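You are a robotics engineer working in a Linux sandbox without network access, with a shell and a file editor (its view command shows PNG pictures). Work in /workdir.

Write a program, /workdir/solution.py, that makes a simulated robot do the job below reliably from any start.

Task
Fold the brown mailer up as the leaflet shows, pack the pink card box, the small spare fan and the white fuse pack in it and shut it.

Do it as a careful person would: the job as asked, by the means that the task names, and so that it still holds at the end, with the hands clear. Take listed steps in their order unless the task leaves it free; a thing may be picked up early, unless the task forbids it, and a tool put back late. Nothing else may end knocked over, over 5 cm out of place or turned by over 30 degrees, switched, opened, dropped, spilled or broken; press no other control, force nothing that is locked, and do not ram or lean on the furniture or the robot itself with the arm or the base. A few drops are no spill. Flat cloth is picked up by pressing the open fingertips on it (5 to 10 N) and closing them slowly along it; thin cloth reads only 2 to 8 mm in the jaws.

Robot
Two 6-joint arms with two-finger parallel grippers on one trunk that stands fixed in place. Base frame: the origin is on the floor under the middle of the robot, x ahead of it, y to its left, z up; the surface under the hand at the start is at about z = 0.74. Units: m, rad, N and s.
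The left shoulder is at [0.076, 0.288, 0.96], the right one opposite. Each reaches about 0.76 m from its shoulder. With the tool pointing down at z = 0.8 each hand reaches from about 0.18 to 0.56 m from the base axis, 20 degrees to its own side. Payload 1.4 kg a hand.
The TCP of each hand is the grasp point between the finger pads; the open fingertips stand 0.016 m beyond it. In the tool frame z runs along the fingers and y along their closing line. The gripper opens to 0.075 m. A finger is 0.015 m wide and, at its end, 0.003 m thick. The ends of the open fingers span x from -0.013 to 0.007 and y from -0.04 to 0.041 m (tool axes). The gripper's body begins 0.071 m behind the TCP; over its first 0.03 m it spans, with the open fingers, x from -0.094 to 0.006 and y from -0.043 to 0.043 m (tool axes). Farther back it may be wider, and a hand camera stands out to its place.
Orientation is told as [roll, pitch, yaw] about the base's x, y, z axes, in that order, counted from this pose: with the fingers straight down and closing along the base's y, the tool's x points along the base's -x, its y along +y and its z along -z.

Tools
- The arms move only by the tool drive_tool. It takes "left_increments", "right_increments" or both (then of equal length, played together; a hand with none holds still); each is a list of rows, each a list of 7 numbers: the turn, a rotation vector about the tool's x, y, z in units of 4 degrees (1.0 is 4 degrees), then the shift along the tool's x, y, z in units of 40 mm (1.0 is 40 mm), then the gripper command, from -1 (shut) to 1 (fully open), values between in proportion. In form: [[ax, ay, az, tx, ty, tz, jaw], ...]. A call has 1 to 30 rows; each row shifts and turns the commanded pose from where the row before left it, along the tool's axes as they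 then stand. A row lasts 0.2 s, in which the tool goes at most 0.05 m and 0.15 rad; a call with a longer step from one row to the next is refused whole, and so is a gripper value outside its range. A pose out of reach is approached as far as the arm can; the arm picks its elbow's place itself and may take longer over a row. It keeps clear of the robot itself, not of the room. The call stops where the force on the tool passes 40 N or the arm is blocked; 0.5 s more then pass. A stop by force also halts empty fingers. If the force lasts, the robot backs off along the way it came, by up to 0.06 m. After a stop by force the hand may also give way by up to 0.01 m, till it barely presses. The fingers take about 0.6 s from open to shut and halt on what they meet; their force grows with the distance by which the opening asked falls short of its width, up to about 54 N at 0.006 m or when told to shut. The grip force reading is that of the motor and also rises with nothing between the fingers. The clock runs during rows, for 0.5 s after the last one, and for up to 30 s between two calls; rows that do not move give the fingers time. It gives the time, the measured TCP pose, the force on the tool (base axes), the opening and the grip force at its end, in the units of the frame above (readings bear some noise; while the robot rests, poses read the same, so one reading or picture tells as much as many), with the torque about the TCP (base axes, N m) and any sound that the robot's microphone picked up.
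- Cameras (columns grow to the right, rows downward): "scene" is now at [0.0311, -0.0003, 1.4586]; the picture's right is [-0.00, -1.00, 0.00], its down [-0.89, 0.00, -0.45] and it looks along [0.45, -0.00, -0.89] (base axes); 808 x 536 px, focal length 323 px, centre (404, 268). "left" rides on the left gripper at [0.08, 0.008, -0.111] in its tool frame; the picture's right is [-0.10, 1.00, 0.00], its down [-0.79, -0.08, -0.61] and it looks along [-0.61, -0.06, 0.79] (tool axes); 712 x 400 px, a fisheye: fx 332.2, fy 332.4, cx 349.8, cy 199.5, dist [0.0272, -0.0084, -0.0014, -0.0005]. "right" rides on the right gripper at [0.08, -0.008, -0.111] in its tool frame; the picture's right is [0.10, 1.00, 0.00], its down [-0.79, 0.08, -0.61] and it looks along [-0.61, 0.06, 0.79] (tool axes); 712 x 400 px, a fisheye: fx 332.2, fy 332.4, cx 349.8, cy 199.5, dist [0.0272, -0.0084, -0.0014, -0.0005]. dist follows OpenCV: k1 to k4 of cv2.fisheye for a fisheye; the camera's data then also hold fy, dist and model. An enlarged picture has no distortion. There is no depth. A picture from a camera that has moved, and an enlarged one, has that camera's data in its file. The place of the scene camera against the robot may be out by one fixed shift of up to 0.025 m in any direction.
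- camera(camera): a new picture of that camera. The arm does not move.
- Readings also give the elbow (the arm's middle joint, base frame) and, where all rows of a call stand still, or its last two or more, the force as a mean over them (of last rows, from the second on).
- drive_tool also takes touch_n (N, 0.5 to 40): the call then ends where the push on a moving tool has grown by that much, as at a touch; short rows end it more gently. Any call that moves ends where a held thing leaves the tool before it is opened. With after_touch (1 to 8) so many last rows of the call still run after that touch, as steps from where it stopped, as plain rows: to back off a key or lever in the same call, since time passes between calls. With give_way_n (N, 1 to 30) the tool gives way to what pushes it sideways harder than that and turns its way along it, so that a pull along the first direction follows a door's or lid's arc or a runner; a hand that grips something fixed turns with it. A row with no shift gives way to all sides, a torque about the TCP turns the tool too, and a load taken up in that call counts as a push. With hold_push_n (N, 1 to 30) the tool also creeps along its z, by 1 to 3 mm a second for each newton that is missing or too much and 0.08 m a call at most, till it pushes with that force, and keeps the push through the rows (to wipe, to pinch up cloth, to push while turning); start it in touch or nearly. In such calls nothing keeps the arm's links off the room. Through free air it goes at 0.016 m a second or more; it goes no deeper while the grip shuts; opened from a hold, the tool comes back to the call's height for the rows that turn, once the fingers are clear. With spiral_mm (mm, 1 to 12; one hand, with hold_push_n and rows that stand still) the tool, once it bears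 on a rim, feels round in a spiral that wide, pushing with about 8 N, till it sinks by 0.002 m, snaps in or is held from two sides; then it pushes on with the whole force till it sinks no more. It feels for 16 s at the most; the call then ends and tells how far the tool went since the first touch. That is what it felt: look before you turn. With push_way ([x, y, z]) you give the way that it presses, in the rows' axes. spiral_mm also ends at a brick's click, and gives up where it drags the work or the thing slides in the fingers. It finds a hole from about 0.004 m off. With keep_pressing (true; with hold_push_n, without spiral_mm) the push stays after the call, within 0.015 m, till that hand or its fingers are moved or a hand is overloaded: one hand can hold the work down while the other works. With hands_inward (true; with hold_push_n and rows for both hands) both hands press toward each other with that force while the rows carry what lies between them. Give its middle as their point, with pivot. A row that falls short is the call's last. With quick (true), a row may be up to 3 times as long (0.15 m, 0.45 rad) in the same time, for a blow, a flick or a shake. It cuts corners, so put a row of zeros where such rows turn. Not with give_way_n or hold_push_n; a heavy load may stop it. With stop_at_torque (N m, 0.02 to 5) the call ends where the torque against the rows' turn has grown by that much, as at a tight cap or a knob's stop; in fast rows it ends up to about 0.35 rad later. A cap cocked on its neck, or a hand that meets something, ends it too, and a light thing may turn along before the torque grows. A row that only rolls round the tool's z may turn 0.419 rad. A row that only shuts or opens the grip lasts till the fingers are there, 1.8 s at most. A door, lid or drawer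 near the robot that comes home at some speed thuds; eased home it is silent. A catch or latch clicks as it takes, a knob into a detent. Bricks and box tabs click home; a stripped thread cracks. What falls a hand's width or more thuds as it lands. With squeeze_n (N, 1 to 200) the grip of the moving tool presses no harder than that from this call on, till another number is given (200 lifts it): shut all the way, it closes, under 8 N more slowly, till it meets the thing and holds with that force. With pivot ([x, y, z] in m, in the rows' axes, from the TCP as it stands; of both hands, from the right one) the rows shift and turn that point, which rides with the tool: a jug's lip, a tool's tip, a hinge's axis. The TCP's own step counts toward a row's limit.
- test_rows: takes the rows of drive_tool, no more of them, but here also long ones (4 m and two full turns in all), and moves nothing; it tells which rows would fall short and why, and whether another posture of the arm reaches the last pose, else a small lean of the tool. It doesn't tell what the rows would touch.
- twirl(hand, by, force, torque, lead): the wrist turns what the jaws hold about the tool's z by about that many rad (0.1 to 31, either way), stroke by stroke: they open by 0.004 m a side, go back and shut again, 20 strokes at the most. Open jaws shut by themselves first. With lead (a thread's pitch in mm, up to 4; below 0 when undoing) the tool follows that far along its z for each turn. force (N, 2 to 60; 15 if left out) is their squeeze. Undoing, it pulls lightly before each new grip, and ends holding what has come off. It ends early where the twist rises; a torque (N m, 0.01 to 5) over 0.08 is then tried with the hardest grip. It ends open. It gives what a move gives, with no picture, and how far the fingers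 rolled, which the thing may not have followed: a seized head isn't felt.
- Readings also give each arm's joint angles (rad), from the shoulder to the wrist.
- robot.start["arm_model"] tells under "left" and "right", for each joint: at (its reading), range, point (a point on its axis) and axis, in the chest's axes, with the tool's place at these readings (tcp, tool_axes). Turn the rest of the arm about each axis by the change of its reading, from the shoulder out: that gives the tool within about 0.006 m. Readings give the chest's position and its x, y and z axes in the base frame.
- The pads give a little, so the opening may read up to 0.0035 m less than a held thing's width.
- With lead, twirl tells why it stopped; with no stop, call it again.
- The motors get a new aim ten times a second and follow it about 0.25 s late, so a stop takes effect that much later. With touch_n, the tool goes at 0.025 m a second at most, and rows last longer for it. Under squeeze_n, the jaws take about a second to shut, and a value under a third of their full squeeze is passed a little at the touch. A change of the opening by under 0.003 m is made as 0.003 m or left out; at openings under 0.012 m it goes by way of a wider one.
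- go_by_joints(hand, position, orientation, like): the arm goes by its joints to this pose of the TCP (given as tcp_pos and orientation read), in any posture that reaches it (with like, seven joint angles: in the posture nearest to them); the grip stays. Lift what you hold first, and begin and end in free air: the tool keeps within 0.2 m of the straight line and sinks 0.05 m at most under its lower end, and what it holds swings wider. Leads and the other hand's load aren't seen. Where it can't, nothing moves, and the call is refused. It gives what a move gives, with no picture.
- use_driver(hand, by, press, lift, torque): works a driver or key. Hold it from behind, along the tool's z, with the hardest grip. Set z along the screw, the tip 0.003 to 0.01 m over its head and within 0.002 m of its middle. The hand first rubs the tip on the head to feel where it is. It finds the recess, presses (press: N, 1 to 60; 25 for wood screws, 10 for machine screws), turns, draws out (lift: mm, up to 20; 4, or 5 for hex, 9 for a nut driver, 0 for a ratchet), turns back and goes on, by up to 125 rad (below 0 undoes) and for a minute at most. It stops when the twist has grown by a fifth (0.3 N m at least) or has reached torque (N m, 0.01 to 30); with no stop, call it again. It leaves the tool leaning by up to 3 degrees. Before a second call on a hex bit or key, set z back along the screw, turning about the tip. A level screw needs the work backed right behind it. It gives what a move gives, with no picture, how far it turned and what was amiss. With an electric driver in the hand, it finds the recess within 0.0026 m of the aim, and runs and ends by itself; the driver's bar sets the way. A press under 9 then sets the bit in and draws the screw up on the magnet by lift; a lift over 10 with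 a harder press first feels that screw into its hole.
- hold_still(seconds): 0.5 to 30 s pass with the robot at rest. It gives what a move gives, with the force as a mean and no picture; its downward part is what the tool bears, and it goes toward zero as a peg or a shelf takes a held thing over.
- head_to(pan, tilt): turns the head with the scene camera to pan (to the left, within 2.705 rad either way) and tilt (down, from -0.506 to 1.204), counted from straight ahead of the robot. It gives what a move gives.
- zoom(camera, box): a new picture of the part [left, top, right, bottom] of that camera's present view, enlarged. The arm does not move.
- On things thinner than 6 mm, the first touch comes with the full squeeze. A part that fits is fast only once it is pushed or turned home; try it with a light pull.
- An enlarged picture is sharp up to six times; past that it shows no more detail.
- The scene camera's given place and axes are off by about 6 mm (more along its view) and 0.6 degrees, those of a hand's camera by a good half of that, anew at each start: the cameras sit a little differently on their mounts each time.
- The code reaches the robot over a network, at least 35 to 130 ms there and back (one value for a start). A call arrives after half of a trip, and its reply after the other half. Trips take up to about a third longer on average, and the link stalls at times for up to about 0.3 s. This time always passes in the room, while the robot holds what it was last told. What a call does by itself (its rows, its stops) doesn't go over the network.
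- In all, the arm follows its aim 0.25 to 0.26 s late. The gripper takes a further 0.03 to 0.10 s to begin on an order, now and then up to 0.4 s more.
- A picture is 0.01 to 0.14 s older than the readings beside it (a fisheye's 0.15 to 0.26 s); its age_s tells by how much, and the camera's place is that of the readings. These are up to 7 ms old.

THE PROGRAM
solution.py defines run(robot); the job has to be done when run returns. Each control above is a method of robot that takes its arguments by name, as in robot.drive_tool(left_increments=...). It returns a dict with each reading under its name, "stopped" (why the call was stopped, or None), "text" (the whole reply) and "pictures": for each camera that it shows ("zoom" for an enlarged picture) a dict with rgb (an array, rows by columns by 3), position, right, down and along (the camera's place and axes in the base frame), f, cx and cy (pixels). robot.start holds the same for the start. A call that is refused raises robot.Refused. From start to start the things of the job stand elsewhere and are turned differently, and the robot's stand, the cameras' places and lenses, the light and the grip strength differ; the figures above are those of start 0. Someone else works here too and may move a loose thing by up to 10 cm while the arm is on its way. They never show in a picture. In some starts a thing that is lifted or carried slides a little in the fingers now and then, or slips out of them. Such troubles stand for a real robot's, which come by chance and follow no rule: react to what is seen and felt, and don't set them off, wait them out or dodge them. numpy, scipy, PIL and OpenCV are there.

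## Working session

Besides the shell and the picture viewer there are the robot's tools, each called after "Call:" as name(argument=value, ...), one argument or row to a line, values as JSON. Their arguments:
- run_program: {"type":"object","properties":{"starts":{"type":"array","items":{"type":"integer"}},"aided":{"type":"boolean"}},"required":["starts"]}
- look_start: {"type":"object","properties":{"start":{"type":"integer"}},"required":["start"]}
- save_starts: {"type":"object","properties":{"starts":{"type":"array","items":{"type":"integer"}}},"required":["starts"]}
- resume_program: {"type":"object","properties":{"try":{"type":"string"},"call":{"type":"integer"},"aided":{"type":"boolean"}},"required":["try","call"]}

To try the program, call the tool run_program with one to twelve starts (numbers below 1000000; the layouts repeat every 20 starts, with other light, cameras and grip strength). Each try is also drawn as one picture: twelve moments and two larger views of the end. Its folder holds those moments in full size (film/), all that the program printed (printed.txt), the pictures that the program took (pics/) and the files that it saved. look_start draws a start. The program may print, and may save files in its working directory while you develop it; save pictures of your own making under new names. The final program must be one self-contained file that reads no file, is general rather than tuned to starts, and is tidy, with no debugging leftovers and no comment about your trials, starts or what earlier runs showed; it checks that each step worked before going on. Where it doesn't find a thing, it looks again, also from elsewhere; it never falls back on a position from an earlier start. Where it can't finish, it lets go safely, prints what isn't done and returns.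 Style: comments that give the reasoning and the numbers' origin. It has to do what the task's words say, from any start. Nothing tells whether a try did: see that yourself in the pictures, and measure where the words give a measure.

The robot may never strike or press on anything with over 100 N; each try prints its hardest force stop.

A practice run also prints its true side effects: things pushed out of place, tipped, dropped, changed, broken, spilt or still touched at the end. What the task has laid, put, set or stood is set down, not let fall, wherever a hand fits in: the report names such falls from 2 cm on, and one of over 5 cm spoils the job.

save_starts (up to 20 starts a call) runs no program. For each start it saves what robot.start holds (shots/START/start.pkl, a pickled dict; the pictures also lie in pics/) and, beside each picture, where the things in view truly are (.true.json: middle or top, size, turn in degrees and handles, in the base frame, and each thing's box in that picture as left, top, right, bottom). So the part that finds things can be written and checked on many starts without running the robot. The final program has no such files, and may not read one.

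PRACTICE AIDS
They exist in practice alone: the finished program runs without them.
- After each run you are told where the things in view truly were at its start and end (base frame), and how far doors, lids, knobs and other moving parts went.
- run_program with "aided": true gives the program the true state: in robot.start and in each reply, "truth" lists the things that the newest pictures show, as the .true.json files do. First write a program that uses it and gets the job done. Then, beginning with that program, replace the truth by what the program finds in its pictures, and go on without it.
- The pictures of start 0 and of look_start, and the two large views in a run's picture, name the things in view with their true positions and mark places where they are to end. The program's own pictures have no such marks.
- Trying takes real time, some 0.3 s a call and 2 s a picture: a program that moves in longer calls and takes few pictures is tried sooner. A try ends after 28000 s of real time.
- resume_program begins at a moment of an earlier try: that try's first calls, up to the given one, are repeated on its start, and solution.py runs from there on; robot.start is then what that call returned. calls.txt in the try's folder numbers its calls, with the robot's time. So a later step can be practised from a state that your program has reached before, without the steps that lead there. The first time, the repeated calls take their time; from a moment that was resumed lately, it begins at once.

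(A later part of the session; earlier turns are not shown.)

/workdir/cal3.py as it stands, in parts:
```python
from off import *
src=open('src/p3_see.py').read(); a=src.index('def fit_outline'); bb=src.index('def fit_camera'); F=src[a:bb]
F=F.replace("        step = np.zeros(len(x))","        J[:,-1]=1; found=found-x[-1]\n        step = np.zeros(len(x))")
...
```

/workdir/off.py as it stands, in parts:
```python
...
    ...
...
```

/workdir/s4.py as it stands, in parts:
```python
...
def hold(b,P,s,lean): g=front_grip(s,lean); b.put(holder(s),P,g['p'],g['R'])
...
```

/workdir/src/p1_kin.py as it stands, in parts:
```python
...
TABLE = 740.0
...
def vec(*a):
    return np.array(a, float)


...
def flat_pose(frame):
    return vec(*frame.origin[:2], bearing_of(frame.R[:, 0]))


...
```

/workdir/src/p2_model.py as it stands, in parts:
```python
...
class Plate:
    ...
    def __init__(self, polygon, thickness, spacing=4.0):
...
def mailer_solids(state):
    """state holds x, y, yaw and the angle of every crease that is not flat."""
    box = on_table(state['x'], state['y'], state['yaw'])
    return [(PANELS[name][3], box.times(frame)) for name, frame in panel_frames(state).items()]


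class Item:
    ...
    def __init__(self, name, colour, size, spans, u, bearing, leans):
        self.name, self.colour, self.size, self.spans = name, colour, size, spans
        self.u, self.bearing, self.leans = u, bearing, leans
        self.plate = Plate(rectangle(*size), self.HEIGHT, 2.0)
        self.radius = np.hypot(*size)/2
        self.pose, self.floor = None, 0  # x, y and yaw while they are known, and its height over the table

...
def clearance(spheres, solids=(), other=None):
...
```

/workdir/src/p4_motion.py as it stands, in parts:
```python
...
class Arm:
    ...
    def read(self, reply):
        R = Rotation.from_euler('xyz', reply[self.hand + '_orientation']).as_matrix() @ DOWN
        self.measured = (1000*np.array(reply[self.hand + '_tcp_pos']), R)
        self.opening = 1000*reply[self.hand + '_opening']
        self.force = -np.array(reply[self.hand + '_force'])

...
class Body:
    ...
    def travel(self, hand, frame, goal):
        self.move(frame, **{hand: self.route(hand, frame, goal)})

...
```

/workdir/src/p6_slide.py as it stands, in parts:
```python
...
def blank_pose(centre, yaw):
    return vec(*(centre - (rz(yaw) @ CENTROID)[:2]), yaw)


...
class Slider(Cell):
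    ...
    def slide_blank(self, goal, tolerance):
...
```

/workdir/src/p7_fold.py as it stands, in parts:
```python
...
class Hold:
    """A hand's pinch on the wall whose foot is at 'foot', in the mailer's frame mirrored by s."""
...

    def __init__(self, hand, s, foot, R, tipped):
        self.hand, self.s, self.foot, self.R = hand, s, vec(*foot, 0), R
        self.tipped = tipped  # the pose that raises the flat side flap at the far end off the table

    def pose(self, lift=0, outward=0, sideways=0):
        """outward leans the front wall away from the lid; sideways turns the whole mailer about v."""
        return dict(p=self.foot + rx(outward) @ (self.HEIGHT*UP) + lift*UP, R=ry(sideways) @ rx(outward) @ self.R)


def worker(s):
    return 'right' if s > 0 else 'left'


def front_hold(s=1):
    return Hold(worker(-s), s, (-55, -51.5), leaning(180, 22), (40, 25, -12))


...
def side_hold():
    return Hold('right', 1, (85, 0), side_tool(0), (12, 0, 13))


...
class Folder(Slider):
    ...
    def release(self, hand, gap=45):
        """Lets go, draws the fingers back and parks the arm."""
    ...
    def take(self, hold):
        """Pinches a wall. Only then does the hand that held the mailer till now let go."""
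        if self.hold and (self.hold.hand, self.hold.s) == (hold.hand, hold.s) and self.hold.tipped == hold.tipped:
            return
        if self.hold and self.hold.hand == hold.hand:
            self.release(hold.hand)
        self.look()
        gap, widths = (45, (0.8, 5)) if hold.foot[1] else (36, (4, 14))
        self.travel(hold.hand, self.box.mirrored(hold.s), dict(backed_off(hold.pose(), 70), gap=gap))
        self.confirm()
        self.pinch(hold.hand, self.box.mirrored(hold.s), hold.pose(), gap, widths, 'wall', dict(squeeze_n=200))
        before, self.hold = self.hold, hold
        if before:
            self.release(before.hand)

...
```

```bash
    def move_holder(self, *ways):
        self.move(self.held_box().mirrored(self.hold.s), **{self.hold.hand: ways})

    def press_down(self, outward=3):
        """12 N on the wall keep the mailer from sliding or tipping under the other hand's work."""
        self.move_holder(dict(self.hold.pose(0, outward), step=6), dict(F=-12*UP))
        self.expect(self.held_box())
        if self.arms[self.hold.hand].opening < 0.8:
            raise Trouble('the wall has slipped out of the jaws')

    def carry(self, goal, lift=6, outward=0):
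        """Takes the held mailer to a pose, just clear of the table, and sees whether it is there."""
        hold, to = self.hold, on_table(*goal).mirrored(self.hold.s)
        for _ in range(3):
            self.move_holder(dict(hold.pose(lift, outward), F=NO_FORCE, step=7),
                             dict(hold.pose(lift, outward), frame=to, step=12), dict(hold.pose(), frame=to, step=5))
            self.press_down(0)
            self.rep('carried', hold.hand); say('   held', flat_pose(self.box))  #D
            self.look(back=4, lid=6)
            # The wall may have slid along in the jaws.
            along = 0 if hold.foot[1] else 1
            hold.foot[along] = self.box.mirrored(hold.s).local(self.arms[hold.hand].tip())[along]
            if abs(wrap(flat_pose(self.box) - goal, vec(1e6, 1e6, 360))*(1, 1, 2)).max() < 14:
                return
        raise Trouble('the mailer does not follow the hand')

    def sweep(self, hand, frame, at, stops, force, most, extra=lambda a: NO_FORCE):
        """Follows the arc at(angle) from stop to stop. How hard to push along it is learnt from the lag."""
        def way(a):
            d = at(a + 0.5)['p'] - at(a - 0.5)['p']
            return d/np.linalg.norm(d)

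        for a0, a1 in zip(stops, stops[1:]):
            self.move(frame, **{hand: [dict(at(a), F=force*way(a) + extra(a), step=8)
                                       for a in np.linspace(a0, a1, max(2, int(abs(a1 - a0)/4)) + 1)[1:]]})
            self.rep(f'sweep {a1:.0f} f{force:.1f}')  #D
            force = np.clip(force + 0.8*self.arms[hand].shortfall(frame.R @ way(a1)), 0, most)

    def fold_front(self):
        """With the front wall over the table's edge, one finger gets under it and lays it over to 146."""
        edge = self.table.edge
        # The base has to stay on the table, and the hand clear of the cabinet.
        self.slide_blank(vec(max(edge + 73, 342), 0, -90), (6 if edge < 280 else 11, 25, 6))
        R = axes((-0.45, sind(17), -cosd(17)), x=(1, 0, 0))
        self.travel('left', self.box, dict(p=(-55, 55, 50), R=axes((0.95, 0, -1), y=(0, 1, 0)), gap=75))
        self.travel('right', self.box, dict(p=(50, -125, 50), R=R, gap=75, f=1))
        self.confirm()
        box = self.box

        def at(a, force):
            # The wall first rides on the finger's side, and from 73 on the tip pushes its face.
            v, z = (-46 - 62.5*cosd(a), -16 + 62.5*sind(a)) if a < 73 else (-51.5 - 46*cosd(a), 46*sind(a))
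            return dict(p=(50, v, z), F=force*vec(0, max(sind(a), a < 90), cosd(a)), step=4, f=1)

        self.move(box, left=[dict(p=(-55, 55, 10)), dict(p=(-55, 55, 2), step=3), dict(F=-20*UP)])
        self.move(box, right=[dict(p=(50, -125, -14), f=1, step=8), dict(p=(50, -110, -14), F=(0, 4, 0), step=3),
                              *[at(a, 3) for a in range(5, 147, 5)]])
        self.rep('front top', 'right', f=1)  #D
        self.wait(10)
        self.move(box, right=[*[at(a, 0) for a in range(140, 60, -8)], dict(p=(50, -100, 100))])
        self.move(box, left=[dict(F=NO_FORCE), dict(by=(-30, 0, 100))])
        self.expect(front=85)
        self.park()
        self.rep('front')  #D
        self.take(front_hold())

    def crease_back(self):
        """Breaks the back crease: the right hand holds the back wall flat while the left one lifts the base.

        A fresh crease is stiffer than a broken one, so a pull on the lid would bend the lid's crease instead.
        """
        self.take(front_hold())
        self.carry(vec(np.clip(self.table.edge + 92, 365, 420), -15, -106), 25, 15)
        self.travel('right', self.box, dict(p=(70, 76, 50), R=leaning(45, 32, 70), gap=0))
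        self.move(self.box, right=[dict(p=(50, 76, 12)), dict(p=(50, 76, 4), step=3), dict(F=-9*UP)])
        held = self.held_box()

        def at(a, force=0):
            # The front wall hardly turns: its crease gives way as the base rises.
            return dict(self.hold.pose(0, -a/8), F=force*vec(0, sind(a), cosd(a)), step=8,
                        frame=held.nudged(np.r_[held.R @ (0, 103*(1 - cosd(a)), 103*sind(a)), 0, 0, 0]))

        self.move(held, left=[at(a, 1.5) for a in np.linspace(0, 64, 13)[1:]])
        self.rep('base up', 'left')  #D
        self.wait(6)
        self.move(held, left=[at(a) for a in np.linspace(64, 30, 7)[1:]])
        self.move(self.box, right=[dict(F=NO_FORCE), dict(by=(30, 0, 45)), dict(by=(110, -10, 30))])
        self.park('right')
        self.move(held, left=[at(a) for a in range(25, -1, -5)])
        self.expect(back=24)
        self.press_down(0)
        self.look(dict(back=0), back=10, lid=5)
        if self.angle('back') < 14:
            raise Trouble('the back crease did not break')

    def fold_back(self):
        """The right hand pinches the lid and lays the back wall over with it, then stands both upright."""
        self.take(front_hold())
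        self.carry(vec(np.clip(self.table.edge + 120, 395, 460), 20, -131), 25, 15)
        self.press_down(22)  # the front wall leans out of the lid's way
        self.expect(front=65)
        self.look(back=6, lid=6)
        box, first = self.box, self.angle('back')

        def grip(back, lid):
            return across(panel('lid', back=back, lid=lid), (60, 180), 40)

        def at(back):
            return grip(back, np.interp(back, (25, 60, 95, 160), (0, -5, -8, -62)))

        def toward_crease(back):
            return -np.interp(back, (25, 55), (0, 4))*vec(0, cosd(back), sind(back))

        self.travel('right', box, dict(backed_off(grip(first, self.angle('lid')), 70), gap=70))
        self.pinch('right', box, grip(first, self.angle('lid')), 70, (0.8, 5), 'lid')
        stops = [first] + [a for a in (45, 62, 80, 98, 110, 122, 134, 145, 153, 160, 160, 160) if a > first + 8]
        self.sweep('right', box, at, stops, 1, 14, toward_crease)
        self.wait(10)
        self.rep('held', 'right')  #D
        # Folding has bent the lid backward; a moment on the other side of straight takes most of that out.
        self.move(box, right=[dict(grip(back, lid), F=NO_FORCE, step=8)
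                              for back, lid in ((145, -52), (130, -40), (115, -25), (100, -5), (90, 8))])
        self.wait(4)
        self.move(box, right=[dict(grip(90, -12), step=8)])
        self.expect(back=85, lid=-12, front=87)
        self.release('right')
        self.press_down(0)
        self.look(dict(back=60), dict(back=35), back=8, lid=8)
        if self.angle('back') < 72:
            raise Trouble('the back wall does not stay up')

    def fold_ear(self, s, ear):
        """Closed fingers push an ear round to 156, and it springs back to 90."""
        hand, box, back = worker(s), self.box.mirrored(s), ear == 'back_ear'
        leans = ((6, 60, 60), (-36, 60, 88)) if back else ((-25, 48, 75), (16, 50, 25))

        def at(a, force=0):
            frame = panel(ear + 'R', front=85, back=self.angle('back'), **{ear + 'R': a})
            return dict(behind(frame, (120, 76.5 if back else -76.5), leaning_at(a/160, *leans)),
                        F=force*frame.R[:, 2], step=6)

        first, name = at(-32 if back else -18), ear + ('R' if s > 0 else 'L')
        self.travel(hand, box, dict(backed_off(first, 60), gap=0))
        self.move(box, **{hand: [dict(first, step=20), *[at(a, 1) for a in np.linspace(-12, 157, 18)]]})
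        self.rep(name + ' top')  #D
        self.wait(5)
        self.move(box, **{hand: [*[at(a) for a in np.linspace(147, 60, 8)], dict(by=30*UP - 70*at(60)['R'][:, 2])]})
        self.expect(**{name: 90})
        self.park(hand)
        self.look({name: 0}, back=5, lid=6, **{name: 12})
        if self.angle(name) < 55:
            raise Trouble('an ear does not stay folded')

    def raise_back_wall(self, s):
        """The side locks only if the back wall stands within 83 to 91. Its ear is the handle to set it up by."""
        hand, box, first = worker(s), self.box.mirrored(s), self.angle('back')

        def at(a):
            return dict(p=panel('back_earR', back=a, back_earR=90).point((115, 83.5, 0)),
                        R=rx(a - 75) @ side_tool(0, 15), step=6)

        self.travel(hand, box, dict(backed_off(at(first), 60), gap=36))
        self.pinch(hand, box, at(first), 36, (0.8, 6), 'ear', dict(squeeze_n=8))
        self.move(box, **{hand: [at(a) for a in np.linspace(first, 96, 5)]})
        self.expect(back=87)
        self.release(hand, 36)
        self.look(back=5, lid=6)

    def roll_side(self, s):
        """One finger raises the outer wall; then the other one rolls the inner wall over the ears and down."""
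        hand, box, end = worker(s), self.box.mirrored(s), 'R' if s > 0 else 'L'

        def upper(outer, rolled, r=37):
            top = min(0.85*rolled, 85)
            return panel('innerR', outerR=outer, topR=top, innerR=rolled - top).point((158.1 + r, 0, -2.9))

        def rolling(a):
            tip = upper(90, a, np.interp(a, (110, 160), (37, 54)))
            u, _, z = tip - (92, 0, np.interp(a, (110, 160), (31, 12)))  # from the finger on the outer wall
            return dict(p=tip, R=side_tool(np.clip(np.degrees(np.arctan2(z, -u)), 0, 60)), f=1, F=(-1, 0, -1.5),
                        gap=min(np.hypot(u, z) - 3, 70), step=6)

        under = upper(20, 0)
        self.travel(hand, box, dict(p=under + (70, 0, 25), R=side_tool(60), gap=0, f=1))
        held = self.held_box().mirrored(self.hold.s)
        if self.angle('outer' + end) < 35:
            self.move(held, **{self.hold.hand: [dict(self.hold.pose(*self.hold.tipped), F=NO_FORCE, step=8)]})
        self.move(box, **{hand: [dict(p=under + (40, 0, 0), f=1), dict(p=under, step=10)]})
        self.move(held, **{self.hold.hand: [dict(self.hold.pose(0, 3*bool(self.hold.foot[1])), step=6),
                                            dict(F=-12*UP)]})
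        self.look(**{'outer' + end: 15})
        box = self.box.mirrored(s)
        self.move(box, **{hand: [dict(p=upper(a, 0), f=1, gap=np.interp(a, (45, 90), (0, 70)),
                                      F=(-sind(a), 0, cosd(a)), step=8) for a in range(25, 91, 5)]})
        self.rep('side up')  #D
        for first, last in ((10, 50), (60, 90), (100, 130), (140, 160)):
            self.move(box, **{hand: [rolling(a) for a in range(first, last + 1, 10)]})
            self.rep(f'roll {last}')  #D
        clicked = self.seat_tab(hand, box)
        self.expect(**{'outer' + end: 89, 'top' + end: 81, 'inner' + end: 99})
        self.park(hand)
        self.look({'outer' + end: 52, 'top' + end: 50, 'inner' + end: 55}, back=4, lid=6, **{'outer' + end: 6})
        if not clicked:
            raise Trouble('the side wall did not click into its slot')

    def seat_tab(self, hand, box):
        """Pinches the double wall low down and lets the fingers drag it downward till its tab clicks home."""
        self.sounds.clear()
        self.move(box, **{hand: [dict(p=(91, 0, 12), R=side_tool(0), gap=26, f=-1, F=-2.5*UP, step=4)]})
        # The lighter the pinch, the less force it takes; but it has to bring the walls together (9.6 mm).
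        for squeeze in (14, 20, 28):
            self.move(box, dict(squeeze_n=squeeze), **{hand: [dict(p=(85, 0, 14), gap=-5, F=NO_FORCE, n=8)]})
            self.rep(f'squeeze {squeeze}', hand)  #D
            if self.arms[hand].opening < 10.5:
                break
        for force in (14, 18, 22, 26, 30):
            self.move(box, **{hand: [dict(p=(85, 0, 10), F=-force*UP, n=3)]})
            self.rep(f'press {force}', hand)  #D
            if self.sounds:
                break
        self.move(box, **{hand: [dict(F=NO_FORCE), dict(gap=26, n=4), dict(p=(85, -15, 90))]})
        return any('click' in sound for sound in self.sounds)

    def fold_side(self, s):
        """Ears first, then the wall. For the left side, the finished right wall serves as the handle."""
        end = 'R' if s > 0 else 'L'
        if not self.hold or s < 0:
            self.take(front_hold() if s > 0 else side_hold())
        self.carry(*((vec(465, 40, -100), 25, 15) if s > 0 else (vec(460, -60, -81), 12)))
        self.press_down(4 if s > 0 else 0)
        for ear in ('back_ear', 'front_ear'):
            if self.angle(ear + end) < 55:
                self.fold_ear(s, ear)
        self.mark('ears' + end)  #D
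        if s > 0 and self.angle('back') < 87 and self.angle('outerR') < 35:
            self.raise_back_wall(s)
        self.roll_side(s)

    def fold_wing(self, s):
        """Closed fingers push a wing round to 156. The lid gives way to them, and they allow for that."""
        self.take(front_hold(s))
        self.carry(vec(455, 10*s, -90 - 18*s))
        hand, box, lid, name = worker(s), self.box.mirrored(s), self.angle('lid'), 'wingR' if s > 0 else 'wingL'

        def at(a):
            frame = panel('wingR', back=89, lid=np.interp(a, (0, 15, 70, 130), (lid, -3, -3, -20)), wingR=a)
            return dict(behind(frame, (119, 164.4), leaning_at(a/160, (-6, 74, 88), (-46, 50, -5))), step=6)

        self.travel(hand, box, dict(backed_off(at(-30), 60), gap=0))
        self.move(box, **{hand: [at(-30), at(0)]})
        self.sweep(hand, box, at, (0, 30, 60, 90, 120, 140, 156), 1.5, 4)
        self.wait(5)
        self.move(box, **{hand: [*[dict(at(a), F=NO_FORCE) for a in np.linspace(146, 60, 8)],
                                 dict(by=20*UP - 70*at(60)['R'][:, 2])]})
        self.expect(**{name: 90})
        self.park(hand)
        self.look({name: 0}, {name: 50}, lid=8, **{name: 12})
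        if self.angle(name) < 78:
            raise Trouble('a wing does not stay folded')

    def crease_tuck(self):
        """Pinches the tuck and folds it to 124, from where it springs back to 68; then tilts the lid forward."""
        self.take(front_hold())
        self.carry(vec(465, 0, -131))
        self.release('left')
        self.look(lid=6, tuck=10)
        box = self.box

        def at(lid, tuck, force=NO_FORCE):
            return dict(across(panel('tuck', back=89, lid=lid, tuck=tuck), (26, 234.1), 60), F=force, step=8)

        first = at(self.angle('lid'), self.angle('tuck'))
        self.travel('right', box, dict(backed_off(first, 55), gap=60))
        self.confirm()
        self.pinch('right', box, first, 60, (0.8, 5), 'tuck', dict(squeeze_n=200))
        # The push downward keeps the box in its place.
        for a0, a1 in ((0, 30), (40, 90), (96, 124)):
            self.move(box, right=[at(np.interp(a, (50, 124), (-18, -34)), a,
                                     (0, np.interp(a, (0, 20, 124), (0, -0.5, -1.5)), -5))
                                  for a in np.linspace(a0, a1, 6)])
            self.rep(f'tuck {a1}')  #D
        self.wait(5)
        self.move(box, right=[at(lid, tuck, (0, -1, -3.5))
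                              for lid, tuck in ((-25, 105), (-10, 85), (0, 70), (15, 60), (25, 55), (36, 50))])
        self.rep('lid preset')  #D
        self.wait(3)
        self.move(box, right=[at(12, 66)])
        self.expect(lid=12, tuck=68)
        self.release('right', 40)
        self.look(lid=8, tuck=10)
        if self.angle('tuck') < 55:
            raise Trouble('the tuck does not stay bent')

    def shut_lid(self):
        """The jaws straddle the ridge between lid and tuck. One finger brings the lid down while the other
        bends the tuck in, so that it passes behind the front wall; then the first one presses the lid home.
        """
        def straddle(lid, tuck, on_lid=0, on_tuck=0):
            angles = dict(back=90.5, lid=lid, tuck=tuck)
            a = panel('lid', **angles).point((15, 180, -CARD/2))
            b = panel('tuck', **angles).point((15, 255, -CARD/2))
            y = (b - a)/np.linalg.norm(b - a)
            inward = np.cross((1, 0, 0), y)
            return dict(p=b + 1.5*y - 6.3*sind(32)*inward, R=axes(cosd(32)*inward - (sind(32), 0, 0), y=y), f=1,
                        gap=np.linalg.norm(b - a) - 1, step=6,
                        F=-on_lid*vec(0, cosd(lid), sind(lid)) - on_tuck*vec(0, cosd(lid + tuck), sind(lid + tuck)))

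        def press(lid, line, gap, force):
            y = vec(0, -sind(line), cosd(line))
            return dict(p=panel('lid', back=90.5, lid=lid).point((15, 182, -CARD/2 - 3)) - 4*UP, f=-1, gap=gap, step=5,
                        R=axes(cosd(32)*np.cross((1, 0, 0), y) - (sind(32), 0, 0), y=y),
                        F=-force*vec(0, cosd(lid), sind(lid)))

        lid, tuck = self.angle('lid'), self.angle('tuck')
        first = straddle(lid, tuck)
        first['gap'] += 4
        self.travel('right', self.box, dict(first, p=first['p'] + 45*vec(0, cosd(lid + 36), sind(lid + 36))))
        self.confirm()
        box, offset = self.box, np.zeros(3)
        self.move(box, right=[first])
        # Lid, tuck and the forces on them, which just make their creases give. Each stage makes up for the last's lag.
        for stage in ([(lid + 8, tuck, 0.6, 0.2), (28, tuck, 1.2, 0.3), (38, tuck + 3, 1.3, 0.3)],
                      [(39, 85, 0.8, 1), (40, 95, 0.9, 1.4)], [(41, 106, 1.1, 1.8), (42, 116, 1.4, 2.1)],
                      [(47, 116, 1.5, 2), (52, 116, 1.5, 2)], [(56, 116, 1.5, 2), (60, 116, 1.5, 2)],
                      [(64, 115, 1.5, 2), (68, 113, 1.5, 1.8)]):
            ways = [straddle(*values) for values in stage]
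            self.move(box, right=[dict(way, p=way['p'] + offset) for way in ways])
            offset = np.clip(offset + 0.8*(ways[-1]['p'] - box.local(self.arms['right'].tip(1))), -10, 10)
            self.rep(f'lid {stage[-1][:2]} {np.round(offset)}')  #D
        self.move(box, right=[press(71, 116, 42, 2), press(77, 102, 52, 2.5)])
        self.move(box, right=[press(83, 92, 58, 2.5), press(88, 85, 58, 3), press(91, 85, 58, 6)])
        self.rep('pressed', 'right', f=-1)  #D
        self.wait(10)
        self.move(box, right=[dict(F=NO_FORCE), dict(by=(20, 0, 70), step=10)])
        self.expect(lid=90, tuck=90)
        self.park()


E
cat > src/p8_pack.py <<'E'
# ----------------------------------------------------------------------------------------- packing

PACKING = vec(465, -20, -90)  # here both hands reach into the tray
ASIDE = 330  # beyond this |y| a thing is out of the way of the blank and of the hands that fold it


def item_grip(span, lean, height=0):
    """In a thing's own frame: the lowest corner of the fingertips stays 3 mm over what it lies on."""
    return dict(p=(3 + 6.5*abs(sind(lean)) + height)*UP, R=leaning(span, lean))


class Packer(Folder):
    def arm_spheres(self):
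        return np.vstack([arm.spheres() for arm in self.arms.values()])

    def find(self, item):
        item.pose = None
        for view in self.views():
            pose = search_item(view, item, self.arm_spheres())
            if pose is not None:
                u, v, _ = abs(self.box.local(vec(*pose[:2], TABLE)))
                item.floor = CARD*(u < 80 and v < 51)
                item.pose = fit_item(self.close_up(vec(*pose[:2], TABLE), 70) if view is self.scene else view,
                                     item, pose)
                if item.pose is not None:
                    self.found(item)  #D
                    return self.park()
        raise Trouble(f'the {item.name} was not found')

    def ease(self, item, hand, span, lean, frame, height):
        """How easily a hand holds a thing there and that far above: the least of its joints' play and its room."""
        arm, grip = self.arms[hand], item_grip(span, lean)
        tip, R = frame.point(grip['p']), frame.R @ grip['R']
        spare = min(arm.reach(tip + h*UP, R) for h in (0, height))
        if spare < 0.04:
            return -1
        others = [other.solid() for other in self.items if other is not item and other.pose is not None
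                  and not other.floor]
        room = clearance(arm.spheres((tip - 16*R[:, 2], R, 75)), others + self.table.solids()[2:] + [STAND])
        return min(spare, 0.4, (room - 4)/40)

    def packing_grasp(self, item, pose, box):
        """The best (ease, hand, span, lean) for taking a thing from this pose into the tray."""
        return max((min(self.ease(item, hand, span, lean, on_table(*pose), 60),
                        self.ease(item, hand, span, lean, box.times(Frame((item.u, 2, CARD), rz(item.bearing - span))), 85))
                    - 0.001*abs(lean), hand, span, lean)
                   for hand in SIDE for span in item.spans for lean in item.leans)

    def pick(self, item, hand, span, lean):
        """Takes a last look from close by, grips with 10 N, which dents nothing, and lifts by 27 mm."""
        gap = min(item.width(span)/cosd(wrap(span, 90)) + 26, 75)
        self.travel(hand, on_table(*item.pose), dict(item_grip(span, lean, 55), gap=gap))
        view, _ = self.hand_view(hand)
        pose = fit_item(view, item, item.pose)
        self.found(item, pose)  #D
        if pose is None or np.linalg.norm(pose[:2] - item.pose[:2]) > 12:
            raise Trouble(f'the {item.name} is no longer where it was')
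        at = on_table(*pose).nudged(np.r_[item.floor*UP, 0, 0, 0])
        self.move(at, dict(squeeze_n=10), **{hand: [dict(item_grip(span, lean, 25), step=10), dict(n=2),
                                                    dict(item_grip(span, lean), step=6), dict(gap=-5, n=8)]})
        item.pose, item.floor, self.carried = None, 0, (item, hand, span, lean)
        self.move(at, **{hand: [dict(item_grip(span, lean, 27), step=7)]})
        self.check_grip()

    def check_grip(self):
        item, hand, span, _ = self.carried
        self.rep('grip ' + item.colour, hand)  #D
        if not -5 < self.arms[hand].opening - item.width(span) < 3:
            raise Trouble(f'the {item.name} is not in the jaws')

    def set_down(self, frame, opening, aside=(0, 0, 0)):
        """Lowers what is carried onto the frame's origin, opens the jaws by a little and rises."""
        item, hand, span, lean = self.carried
        self.check_grip()
        grip = item_grip(span, lean)
        self.move(frame, **{hand: [dict(grip, p=grip['p'] + aside + 5*UP, step=7),
                                   dict(p=grip['p'] - 0.5*UP, step=3), dict(n=2)]})
        self.check_grip()
        self.carried = None
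        self.move(frame, **{hand: [dict(gap=min(item.width(span) + opening, 75), n=5)]})
        self.move(frame, dict(squeeze_n=200), **{hand: [dict(by=40*UP, step=8), dict(by=40*UP, step=14)]})

    def set_aside(self, item):
        """Moves a thing to a bare spot beside the work, from where it can be packed later."""
        hand = 'left' if item.pose[1] > 0 else 'right'
        # A card box far off, with its length across the arm, is gripped askew and turns straight in the jaws.
        spans = (0, 90, 180, 270) if max(item.size) < 60 else np.add.outer(item.spans, (0, 20, -20, 35, -35)).ravel()
        grasps = sorted(((self.ease(item, hand, span, lean, on_table(*item.pose), 55)
                          - 0.002*lean - 0.005*abs(wrap(span, 90)), span, lean)
                         for span in spans for lean in (0, 15, 28, 38, 48)), reverse=True)
        bare = Table(self.overview()).bare | (np.linalg.norm(MAP[..., :2] - item.pose[:2], axis=2) < item.radius + 15)
        room = CELL*cv2.distanceTransform(bare.astype('u1'), cv2.DIST_L2, 5)
        spots = MAP[::4, ::4][(room[::4, ::4] > item.radius + 12) & (SIDE[hand]*MAP[::4, ::4, 1] > ASIDE + 15)]
        spots = sorted(spots, key=lambda spot: np.linalg.norm(spot[:2] - (410, SIDE[hand]*ASIDE)))
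        others = [other.pose[:2] for other in self.items if other is not item and other.pose is not None]
        spots = [spot for spot in spots if all(np.linalg.norm(spot[:2] - other) > 100 for other in others)]
        for (_, span, lean), spot in itertools.product(grasps[:3], spots[:150:3]):
            straight = span - wrap(span, 90)
            pose = vec(*spot[:2], 180 - straight)
            if min(self.ease(item, hand, span, lean, on_table(*item.pose), 55),
                   self.ease(item, hand, straight, lean, on_table(*pose), 80),
                   self.packing_grasp(item, pose, on_table(*PACKING))[0] - 0.05) > 0:
                break
        else:
            raise Trouble(f'there is no way to move the {item.name} aside')
        say('   aside', item.colour, item.pose, '->', pose, span, lean)  #D
        self.pick(item, hand, span, lean)
        self.carried = (item, hand, straight, lean)
        self.travel(hand, on_table(*pose), item_grip(straight, lean, 27))
        self.set_down(on_table(*pose), 24)
        item.pose = pose
        self.park(hand)

    def clear_the_middle(self):
        self.look()
        for item in self.items:
            self.find(item)
        for item in sorted(self.items, key=lambda item: -abs(item.pose[1])):
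            if abs(item.pose[1]) < ASIDE:
                self.set_aside(item)

    def pack(self, item):
        self.look()
        if abs(wrap(flat_pose(self.box) - PACKING, vec(1e6, 1e6, 360))*(1, 1, 3)).max() > 25:
            self.take(front_hold())
            self.carry(PACKING)
        if self.hold:
            self.release(self.hold.hand)
        self.find(item)
        if self.packing_grasp(item, item.pose, self.box)[0] < 0:
            self.set_aside(item)
        _, hand, span, lean = self.packing_grasp(item, item.pose, self.box)
        self.pick(item, hand, span, lean)

        def place(u=item.u, v=2):
            return self.box.times(Frame((u, v, CARD), rz(item.bearing - span)))

        # It is carried low as far as the tray's side, so that it would not fall far if it slipped.
        self.travel(hand, place(-SIDE[hand]*165, -30), item_grip(span, lean, 27))
        self.check_grip()
        self.confirm()
        self.move(place(-SIDE[hand]*165, -30), **{hand: [
            dict(item_grip(span, lean, 78), step=12), dict(item_grip(span, lean, 78), frame=place(v=-10), step=14),
            dict(item_grip(span, lean, 70), frame=place(), step=8)]})
        # The outer two come down 3 mm nearer to the side walls, clear of the card box in the middle.
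        self.set_down(place(), 6, rz(span - item.bearing) @ (3*np.sign(item.u)*(abs(item.u) > 20), 0, 0))
        item.pose, item.floor = flat_pose(place()), CARD
        view, _ = self.hand_view(hand)
        self.found(item, fit_item(view, item, item.pose))  #D
        self.move(self.box, **{hand: [dict(by=(0, -30, 20))]})
        self.park(hand)
        self.look()


E
cat > src/p9_job.py <<'E'
# ----------------------------------------------------------------------------------------- the job

class Job(Packer):
    def __init__(self, robot):
        super().__init__(robot)
        self.hold, self.troubles = None, []

    def steps(self):
        return [('look round and calibrate the arms', self.calibrate),
                ('move the things out of the way', self.clear_the_middle),
                ('fold the front wall', self.fold_front),
                ('crease the back wall', self.crease_back),
                ('fold the back wall', self.fold_back),
                ('fold the right side', lambda: self.fold_side(1)),
                ('fold the left side', lambda: self.fold_side(-1)),
                *[(f'pack the {item.name}', lambda item=item: self.pack(item)) for item in self.items],
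                ('fold the left wing', lambda: self.fold_wing(-1)),
                ('fold the right wing', lambda: self.fold_wing(1)),
                ('bend the tuck', self.crease_tuck),
                ('shut the lid', self.shut_lid)]

    def let_go(self):
        """Sets down what is carried and takes both hands away, the one that holds the mailer last."""
        if self.carried:
            item, hand, span, lean = self.carried
            self.carried = None
            if self.arms[hand].opening > 20:
                drop = self.arms[hand].tip()[2] - TABLE - item_grip(span, lean)['p'][2]
                self.move(WORLD, **{hand: [dict(by=-drop*UP, step=6), dict(gap=75, n=5)]})
        for hand in sorted(SIDE, key=lambda hand: bool(self.hold) and self.hold.hand == hand):
            arm = self.arms[hand]
            if np.linalg.norm(arm.tip() - self.parked(hand)['p']) > 25:
                self.release(hand, min(arm.opening + 25, 75) if arm.opening > 0.8 else 0)

    def do(self, first=0):
        steps = self.steps()
        for i, (name, step) in enumerate(steps):
            if i < first: continue  #D
            for tries_left in (2, 1, 0):
                try:
                    say('==', i, name)  #D
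                    step()
                    self.mark(f's{i + 1}')  #D
                    break
                except (Trouble, self.robot.Refused) as trouble:
                    self.troubles.append(trouble)
                    self.rep(f'TROUBLE {trouble}', 'left', 'right'); say(traceback.format_exc().split('\n')[3::3])  #D
                    if STOP: return  #D
                    self.let_go()
                    if not tries_left:
                        print(f'Stopped because {trouble}. Not done:', ', '.join(name for name, _ in steps[i:]))
                        return
            if i + 1 >= LAST: return  #D


E
cat >> src/dev.py <<'E'
def _found(s, item, pose=0):
    T = THINGS.get(item.name); p = item.pose if isinstance(pose, int) else pose
    if p is None or not T: return say('   item', item.colour, p)
    say('   item', item.colour, p, 'err', p[:2]-1000*np.array(T['centre'][:2]), round(wrap(p[2]-T['yaw'], 90), 1), 'true z', round(1000*T['centre'][2]-748, 1), 'tilt', T['tilt'], 'in box', s.box.local(1000*np.array(T['centre']))[:2] if item.floor else '')
Body.found = _found; STOP = True; LAST = 99
E
python3 - <<'E'
s=open('/workdir/src/dev.py').read()
s=s.replace("fr = frame or s.box;","fr = frame or (s.box if s.mailer else WORLD);")
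s=s.replace("'scene', 'carried')}","'scene', 'carried', 'hold', 'table', 'troubles')}; d['hold'] = s.hold and s.hold.__dict__")
s=s.replace("[i.pose for i in s.items], TRUE)","[(i.pose, i.floor) for i in s.items], TRUE, (s.table.edge, s.table.ends, s.table.leaflet[0].corners))")
s=s.replace("d, A, poses, T = ","d, A, poses, T, tab = ").replace("i.pose = p\n","i.pose, i.floor = p\n")
s=s.replace("    s.overview()\n","    if s.hold: h = Hold.__new__(Hold); h.__dict__.update(s.hold); s.hold = h\n    s.table = Table.__new__(Table); s.table.edge, s.table.ends = tab[:2]; s.table.leaflet = prism(tab[2][:, :2], TABLE, 1100)\n    s.overview()\n")
s=s.replace("def __getattr__(s, n): return lambda **k: s.got(getattr(s.r, n)(**k))","""def __getattr__(s, n):
        def call(**k):
            r = s.got(getattr(s.r, n)(**k))
            if r.get('pictures'): NOW['pic'] += 1; pickle.dump((NOW['pic'], NOW['t'], n, k, dict(TRUE), {a: b for a, b in THINGS.items() if a not in TN}), open('truth.pkl', 'ab'))
            return r
        return call""")
s=s.replace('say(f"   seen wrong','say(f"   seen #{NOW[\'pic\']} wrong')
open('/workdir/src/dev.py','w').write(s)
E
cat > src/exp.py <<'E'
def run(robot):
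    job = Job(Spy(robot)); job.do()
E
cat > off.py <<'E'
# offline harness: the program with a kinematic stand-in for the robot
import glob,json,subprocess
exec(''.join(open(f).read() for f in sorted(glob.glob('src/p[1-9]*.py'))+['src/dev.py']))
LAY=pickle.load(open('lay.pkl','rb'))
def say(*a): print(*a)
def load(f):
    p={k:np.array(v) if isinstance(v,list) else v for k,v in json.load(open(f[:-4]+'.json')).items()}; p['rgb']=cv2.imread(f)[...,::-1].copy(); return p
def overlay(view,solids,im=None,col=(255,0,0)):
    im=view.rgb.copy() if im is None else im
    for p,f in solids:
        n=len(p.corners)//2
        for C in (p.corners[:n],p.corners[n:])[:1+(p.offsets[-1]>3)]:
            Q=f.point(np.vstack([np.linspace(a,b,5) for a,b in zip(C,np.roll(C,-1,0))]))
            cv2.polylines(im,[np.round(view.project(Q).clip(-2000,2000)*16).astype('i4')],True,col,1,cv2.LINE_AA,4)
    return im
def montage(ims,n=3,s=0.6,name='pics/a.png'):
    W,H=int(808*s),int(536*s); o=[]
    for a in ims:
        k=min(W/a.shape[1],H/a.shape[0]); a=cv2.resize(a,None,fx=k,fy=k,interpolation=cv2.INTER_AREA); z=np.zeros((H,W,3),'u1'); z[:min(H,a.shape[0]),:min(W,a.shape[1])]=a[:H,:W]; o.append(z)
    while len(o)%n: o.append(o[0]*0)
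    cv2.imwrite(name,np.vstack([np.hstack(o[i:i+n]) for i in range(0,len(o),n)])[...,::-1])
class Fake:
    Refused=ZeroDivisionError
    def __init__(s,n): s.start=pickle.load(open(f'shots/{n}/start.pkl','rb')); s.calls=0; s.rows=0
def fake_table(edge,left=475,right=516,leaflet=420):
    t=Table.__new__(Table); t.edge=edge; t.ends=dict(left=left,right=right); t.leaflet=block((edge+leaflet,1200),(-200,200),(TABLE,1100))
    t.bare=((MAP[...,0]>edge)&(MAP[...,0]<edge+leaflet)&(MAP[...,1]<left)&(MAP[...,1]>-right)).astype('u1'); return t
class Dry(Job):
    def __init__(s,n,edge=None):
        Job.__init__(s,Fake(n)); L=LAY[n]; s.mailer=dict(L['blank']); s.table=fake_table(edge or L['edge']); s.quiet=True; s.worst={}; s.tag=''
        for it in s.items: it.pose=vec(*L['items'].get(it.name,(500,-280,10)))
    def drive(s,paths,options=None):
        for h,p in paths.items():
            a=s.arms[h]; a.rows(p); a.measured=a.sent=a.goal; a.opening=a.gap if a.gap>=0 else s.carried[0].width(s.carried[2]) if s.carried else 9 if s.mailer.get('outerR',0)>80 and h=='right' and not s.mailer.get('wingL') and not s.mailer.get('outerL') else 2; a.lag=a.lag*0
        s.robot.calls+=1; s.robot.rows+=len(p); s.sounds.append('click'); return dict(text='',stopped=None)
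    def wait(s,t): s.robot.rows+=5*t
    def look(s,*g,**k): s.robot.rows+=25
    def find(s,item): pass
    def rep(s,*a,**k):
        s.tag=a[0]
        if not s.quiet: print(a[0])
    def mark(s,n): pass
    def found(s,*a): pass
    def hand_view(s,h): return None,None
    def overview(s): return None
    def check(s,paths):
        n=max(map(len,paths.values()))
        for k in sorted(set(list(range(0,n,3))+[n-1])):
            S={h:s.arms[h].spheres(paths[h][k] if h in paths else None) for h in SIDE}
            v=dict(hands=clearance(S['left'],(),S['right']),stand=min(clearance(a,[STAND]) for a in S.values()),walls=min(clearance(a,s.table.solids()[2:]) for a in S.values()))
            if not paths[list(paths)[0]][k] is None: v.update({'q'+h[0]:100*s.arms[h].spare(*paths[h][k][:2]) for h in paths})
            for a,b in v.items(): s.worst[a]=min(s.worst.get(a,(999,'')),(b,s.tag))
    def show(s): o=' '.join(f'{k}:{v:.0f}@{t}' for k,(v,t) in sorted(s.worst.items(),key=lambda e:e[1][0])[:4]); s.worst={}; return o
E
cat > t1.py <<'E'
from off import *
import off
def go(n):
    c=Dry(n); tab=c.table
    def T(view):
        t=fake_table(tab.edge)
        for p,f in mailer_solids(c.mailer)+[i.solid() for i in c.items if i.pose is not None]:
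            t.bare[p.distance(f,(MAP+1.4*UP).reshape(-1,3)).reshape(MAP.shape[:2])<0]=0
        return t
    class TT(Table):
        def __new__(cls,view=None): return T(view) if view is None and busy else object.__new__(cls)
    off.fit_item=lambda v,i,p:p
    off.Table=lambda v:(setattr(off,'Table',Table),T(v),setattr(off,'Table',fn))[1]; fn=off.Table
    for name,step in c.steps()[1:]:
        t=time.time(); r=c.robot.rows
        try: step()
        except Trouble as e: print(n,name,'TROUBLE',e,traceback.format_exc().split('\n')[3::3]); break
        print(n,name,round(time.time()-t),round((c.robot.rows-r)*.2),c.show())
    off.Table=Table
for n in map(int,sys.argv[1:]): go(n)
E
python3 t1.py 7 2>&1 | grep -v held
```

```text
   aside pink [ 396. -326.   34.] -> [ 408. -354.    0.] 180 0
   aside black [555. 193.  56.] -> [408. 354.   0.] 180 15
7 move the things out of the way 1 49 walls:8@ ql:24@grip pink qr:27@grip pink stand:57@grip pink
   stroke [471.1 -17.  -84.2] -> [373.   0. -90.] [-73.  209.3] [133.2 -53.3]
7 fold the front wall 2 144 walls:23@grip black ql:26@front top qr:27@front top stand:33@slid
7 crease the back wall 0 51 qr:27@base up walls:27@base up ql:30@carried stand:59@carried
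7 fold the back wall 1 69 ql:15@carried qr:21@carried walls:22@carried stand:57@carried
7 fold the left side 2 158 stand:17@back_earL top ql:26@back_earL top qr:28@press 14 hands:29@roll 160
7 pack the pink card box 1 91 ql:26@carried qr:27@grip pink walls:27@carried hands:35@pinched wall
7 pack the small spare fan 1 48 walls:23@grip pink ql:26@grip black stand:57@grip pink hands:361@grip black
7 pack the white fuse pack 1 47 walls:27@grip black qr:27@grip white stand:58@grip black hands:355@grip white
7 fold the left wing 1 65 ql:26@sweep 156 f3.7 qr:28@grip white walls:32@carried stand:48@sweep 156 f3.7
7 fold the right wing 1 77 hands:-0@pinched wall walls:26@carried qr:27@pinched wall ql:27@sweep 156 f3.7
7 bend the tuck 1 77 stand:12@tuck 124 ql:15@carried qr:19@tuck 90 walls:27@carried
7 shut the lid 0 43 qr:27@pressed walls:27@pressed stand:58@pressed hands:228@lid (60, 116) [-5. -0.  6.]
```

```bash
cd /workdir && cat > ed.py <<'E'
def sub(f,a,b):
    s=open(f).read(); assert s.count(a)==1,(f,a,s.count(a)); open(f,'w').write(s.replace(a,b))
def cut(f,a,z,b):
    s=open(f).read(); i=s.index(a); j=len(s) if z is None else s.index(z,i); open(f,'w').write(s[:i]+b+s[j:])
K,M,S,O,C,L,F,P,J,D=['src/'+n for n in ('p1_kin.py','p2_model.py','p3_see.py','p4_motion.py','p5_cell.py','p6_slide.py','p7_fold.py','p8_pack.py','p9_job.py','dev.py')]
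E
python3 - <<'E'
from ed import *
sub(F,'''    def __init__(self, hand, s, foot, R, tipped):
        self.hand, self.s, self.foot, self.R = hand, s, vec(*foot, 0), R
''','''    def __init__(self, wall, hand, s, foot, R, tipped):
        self.wall, self.hand, self.s, self.foot, self.R = wall, hand, s, vec(*foot, 0), R
''')
sub(F,"Hold(worker(-s), s,","Hold('front', worker(-s), s,"); sub(F,"Hold('right', 1, (85, 0)","Hold('side', 'right', 1, (85, 0)")
cut(F,'        """Pinches a wall. Only then',"        self.travel(hold.hand",'''        """Pinches a wall. A hand that holds the front wall keeps the mailer still till the other has the side."""
        if self.hold and (self.hold.wall, self.hold.hand) == (hold.wall, hold.hand):
            return
        if self.hold and (hold.wall == 'front' or self.hold.hand == hold.hand):
            self.release(self.hold.hand)
        self.look()
        gap, widths = (45, (0.8, 5)) if hold.wall == 'front' else (36, (4, 14))
''')
sub(F,"along = 0 if hold.foot[1] else 1","along = int(hold.wall == 'side')")
sub(F,"3*bool(self.hold.foot[1])","3*(self.hold.wall == 'front')")
sub(F,'''        if not self.hold or s < 0:
            self.take(front_hold() if s > 0 else side_hold())
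''','''        self.take(front_hold() if s > 0 else side_hold())
''')
E
cat > t2.py <<'E'
from off import *
import off
off.say=lambda *a:LOG.append(a)
rng=np.random.default_rng(int(sys.argv[1]))
for n in range(int(sys.argv[2])):
    LOG=[]; c=Dry(n%20)
    if n>=20 or int(sys.argv[1]):
        e=rng.choice([250,300,350,400]); c.table=fake_table(e,leaflet=rng.uniform(390,460)); yaw=rng.uniform(-180,180); p=blank_pose((e+rng.uniform(150,200)-(e-250)*.2,rng.uniform(-150,120)),yaw); c.mailer=dict(zip(('x','y','yaw'),p))
    for it,p in zip(c.items,((410,-350,0),(410,350,0),(410,-455,90))):
        it.pose=vec(*p)
        while clearance(np.array([[*it.pose[:2],TABLE,45]]),mailer_solids(c.mailer))<0: it.pose[1]*=1.05
    t=time.time(); p0=flat_pose(c.box); e=c.table.edge
    try: c.slide_blank(vec(max(e+73,342),0,-90),(6,25,6)); r='ok'
    except Trouble as x: r=str(x)
    print(n,e,p0,r,sum('stroke' in a[0] for a in LOG),round(time.time()-t),[a[1:] for a in LOG if 'CLOSE' in a[0]],flat_pose(c.box) if r!='ok' else '',flush=True)
E
(python3 t2.py 0 20 > o1.txt &) ; python3 t2.py 1 16; sleep 20; cat o1.txt
```

```text
0 300 [ 440.2  -28.8 -128.1] ok 1 1 [] 
1 350 [553.5  26.5 118. ] ok 3 5 [] 
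2 250 [430.7   4.6  13.7] ok 2 2 [] 
3 250 [389.4 -98.6 -16.7] ok 1 1 [] 
4 400 [594.  -18.9  90.1] ok 5 12 [] 
5 250 [450.6  54.4 166.2] ok 2 2 [] 
6 400 [557.1 -59.8 169.2] ok 3 7 [] 
7 300 [529.8 107.7  99.6] ok 3 3 [] 
8 300 [428.  -34.9 -14.6] ok 1 1 [] 
9 250 [446.1  26.7  33.5] ok 2 2 [] 
10 350 [547.4  72.4  91.1] ok 4 8 [] 
11 350 [548.   80.5 103.4] ok 4 9 [] 
12 300 [530.4 123.5 127.9] ok 3 5 [] 
13 250 [341.   15.3 -81.3] ok 1 1 [] 
14 300 [392.   10.7 -78.5] ok 1 1 [] 
15 350 [501.1  38.6 166.9] ok 3 4 [] 
0 250 [323.4 -16.2 -93.7] ok 1 1 [] 
1 350 [552.1 -87.7  70.4] ok 4 10 [] 
2 400 [ 495.9 -114.3 -109.4] ok 1 1 [] 
3 250 [ 373.9   47.8 -145.4] ok 1 1 [] 
4 300 [ 485.6  -53.8 -121. ] ok 1 1 [] 
5 300 [531.3   4.2  63.1] ok 3 4 [] 
6 350 [ 467.  -124.9 -107. ] ok 1 1 [] 
7 300 [471.1 -17.  -84.2] ok 1 1 [] 
8 250 [384.2 -36.6 -80.6] ok 1 1 [] 
9 300 [ 414.5 -111.   -77.2] ok 1 1 [] 
10 250 [425.1 -63.3 -75. ] ok 1 1 [] 
11 250 [ 396.7  -75.9 -105.6] ok 1 1 [] 
12 300 [ 495.  -156.1   31.2] ok 2 2 [] 
13 350 [462.  120.5 -54.2] ok 1 1 [] 
14 300 [473.4  36.  -70.6] ok 1 1 [] 
15 350 [503.3 -23.1 105.2] ok 4 8 [] 
16 350 [ 477.    15.1 -111.6] ok 1 1 [] 
17 300 [ 467.     0.3 -179.9] ok 2 2 [] 
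18 350 [443.4 -79.1 -79.5] ok 1 1 [] 
19 300 [425.   44.9 -93.7] ok 1 1 [] 
```

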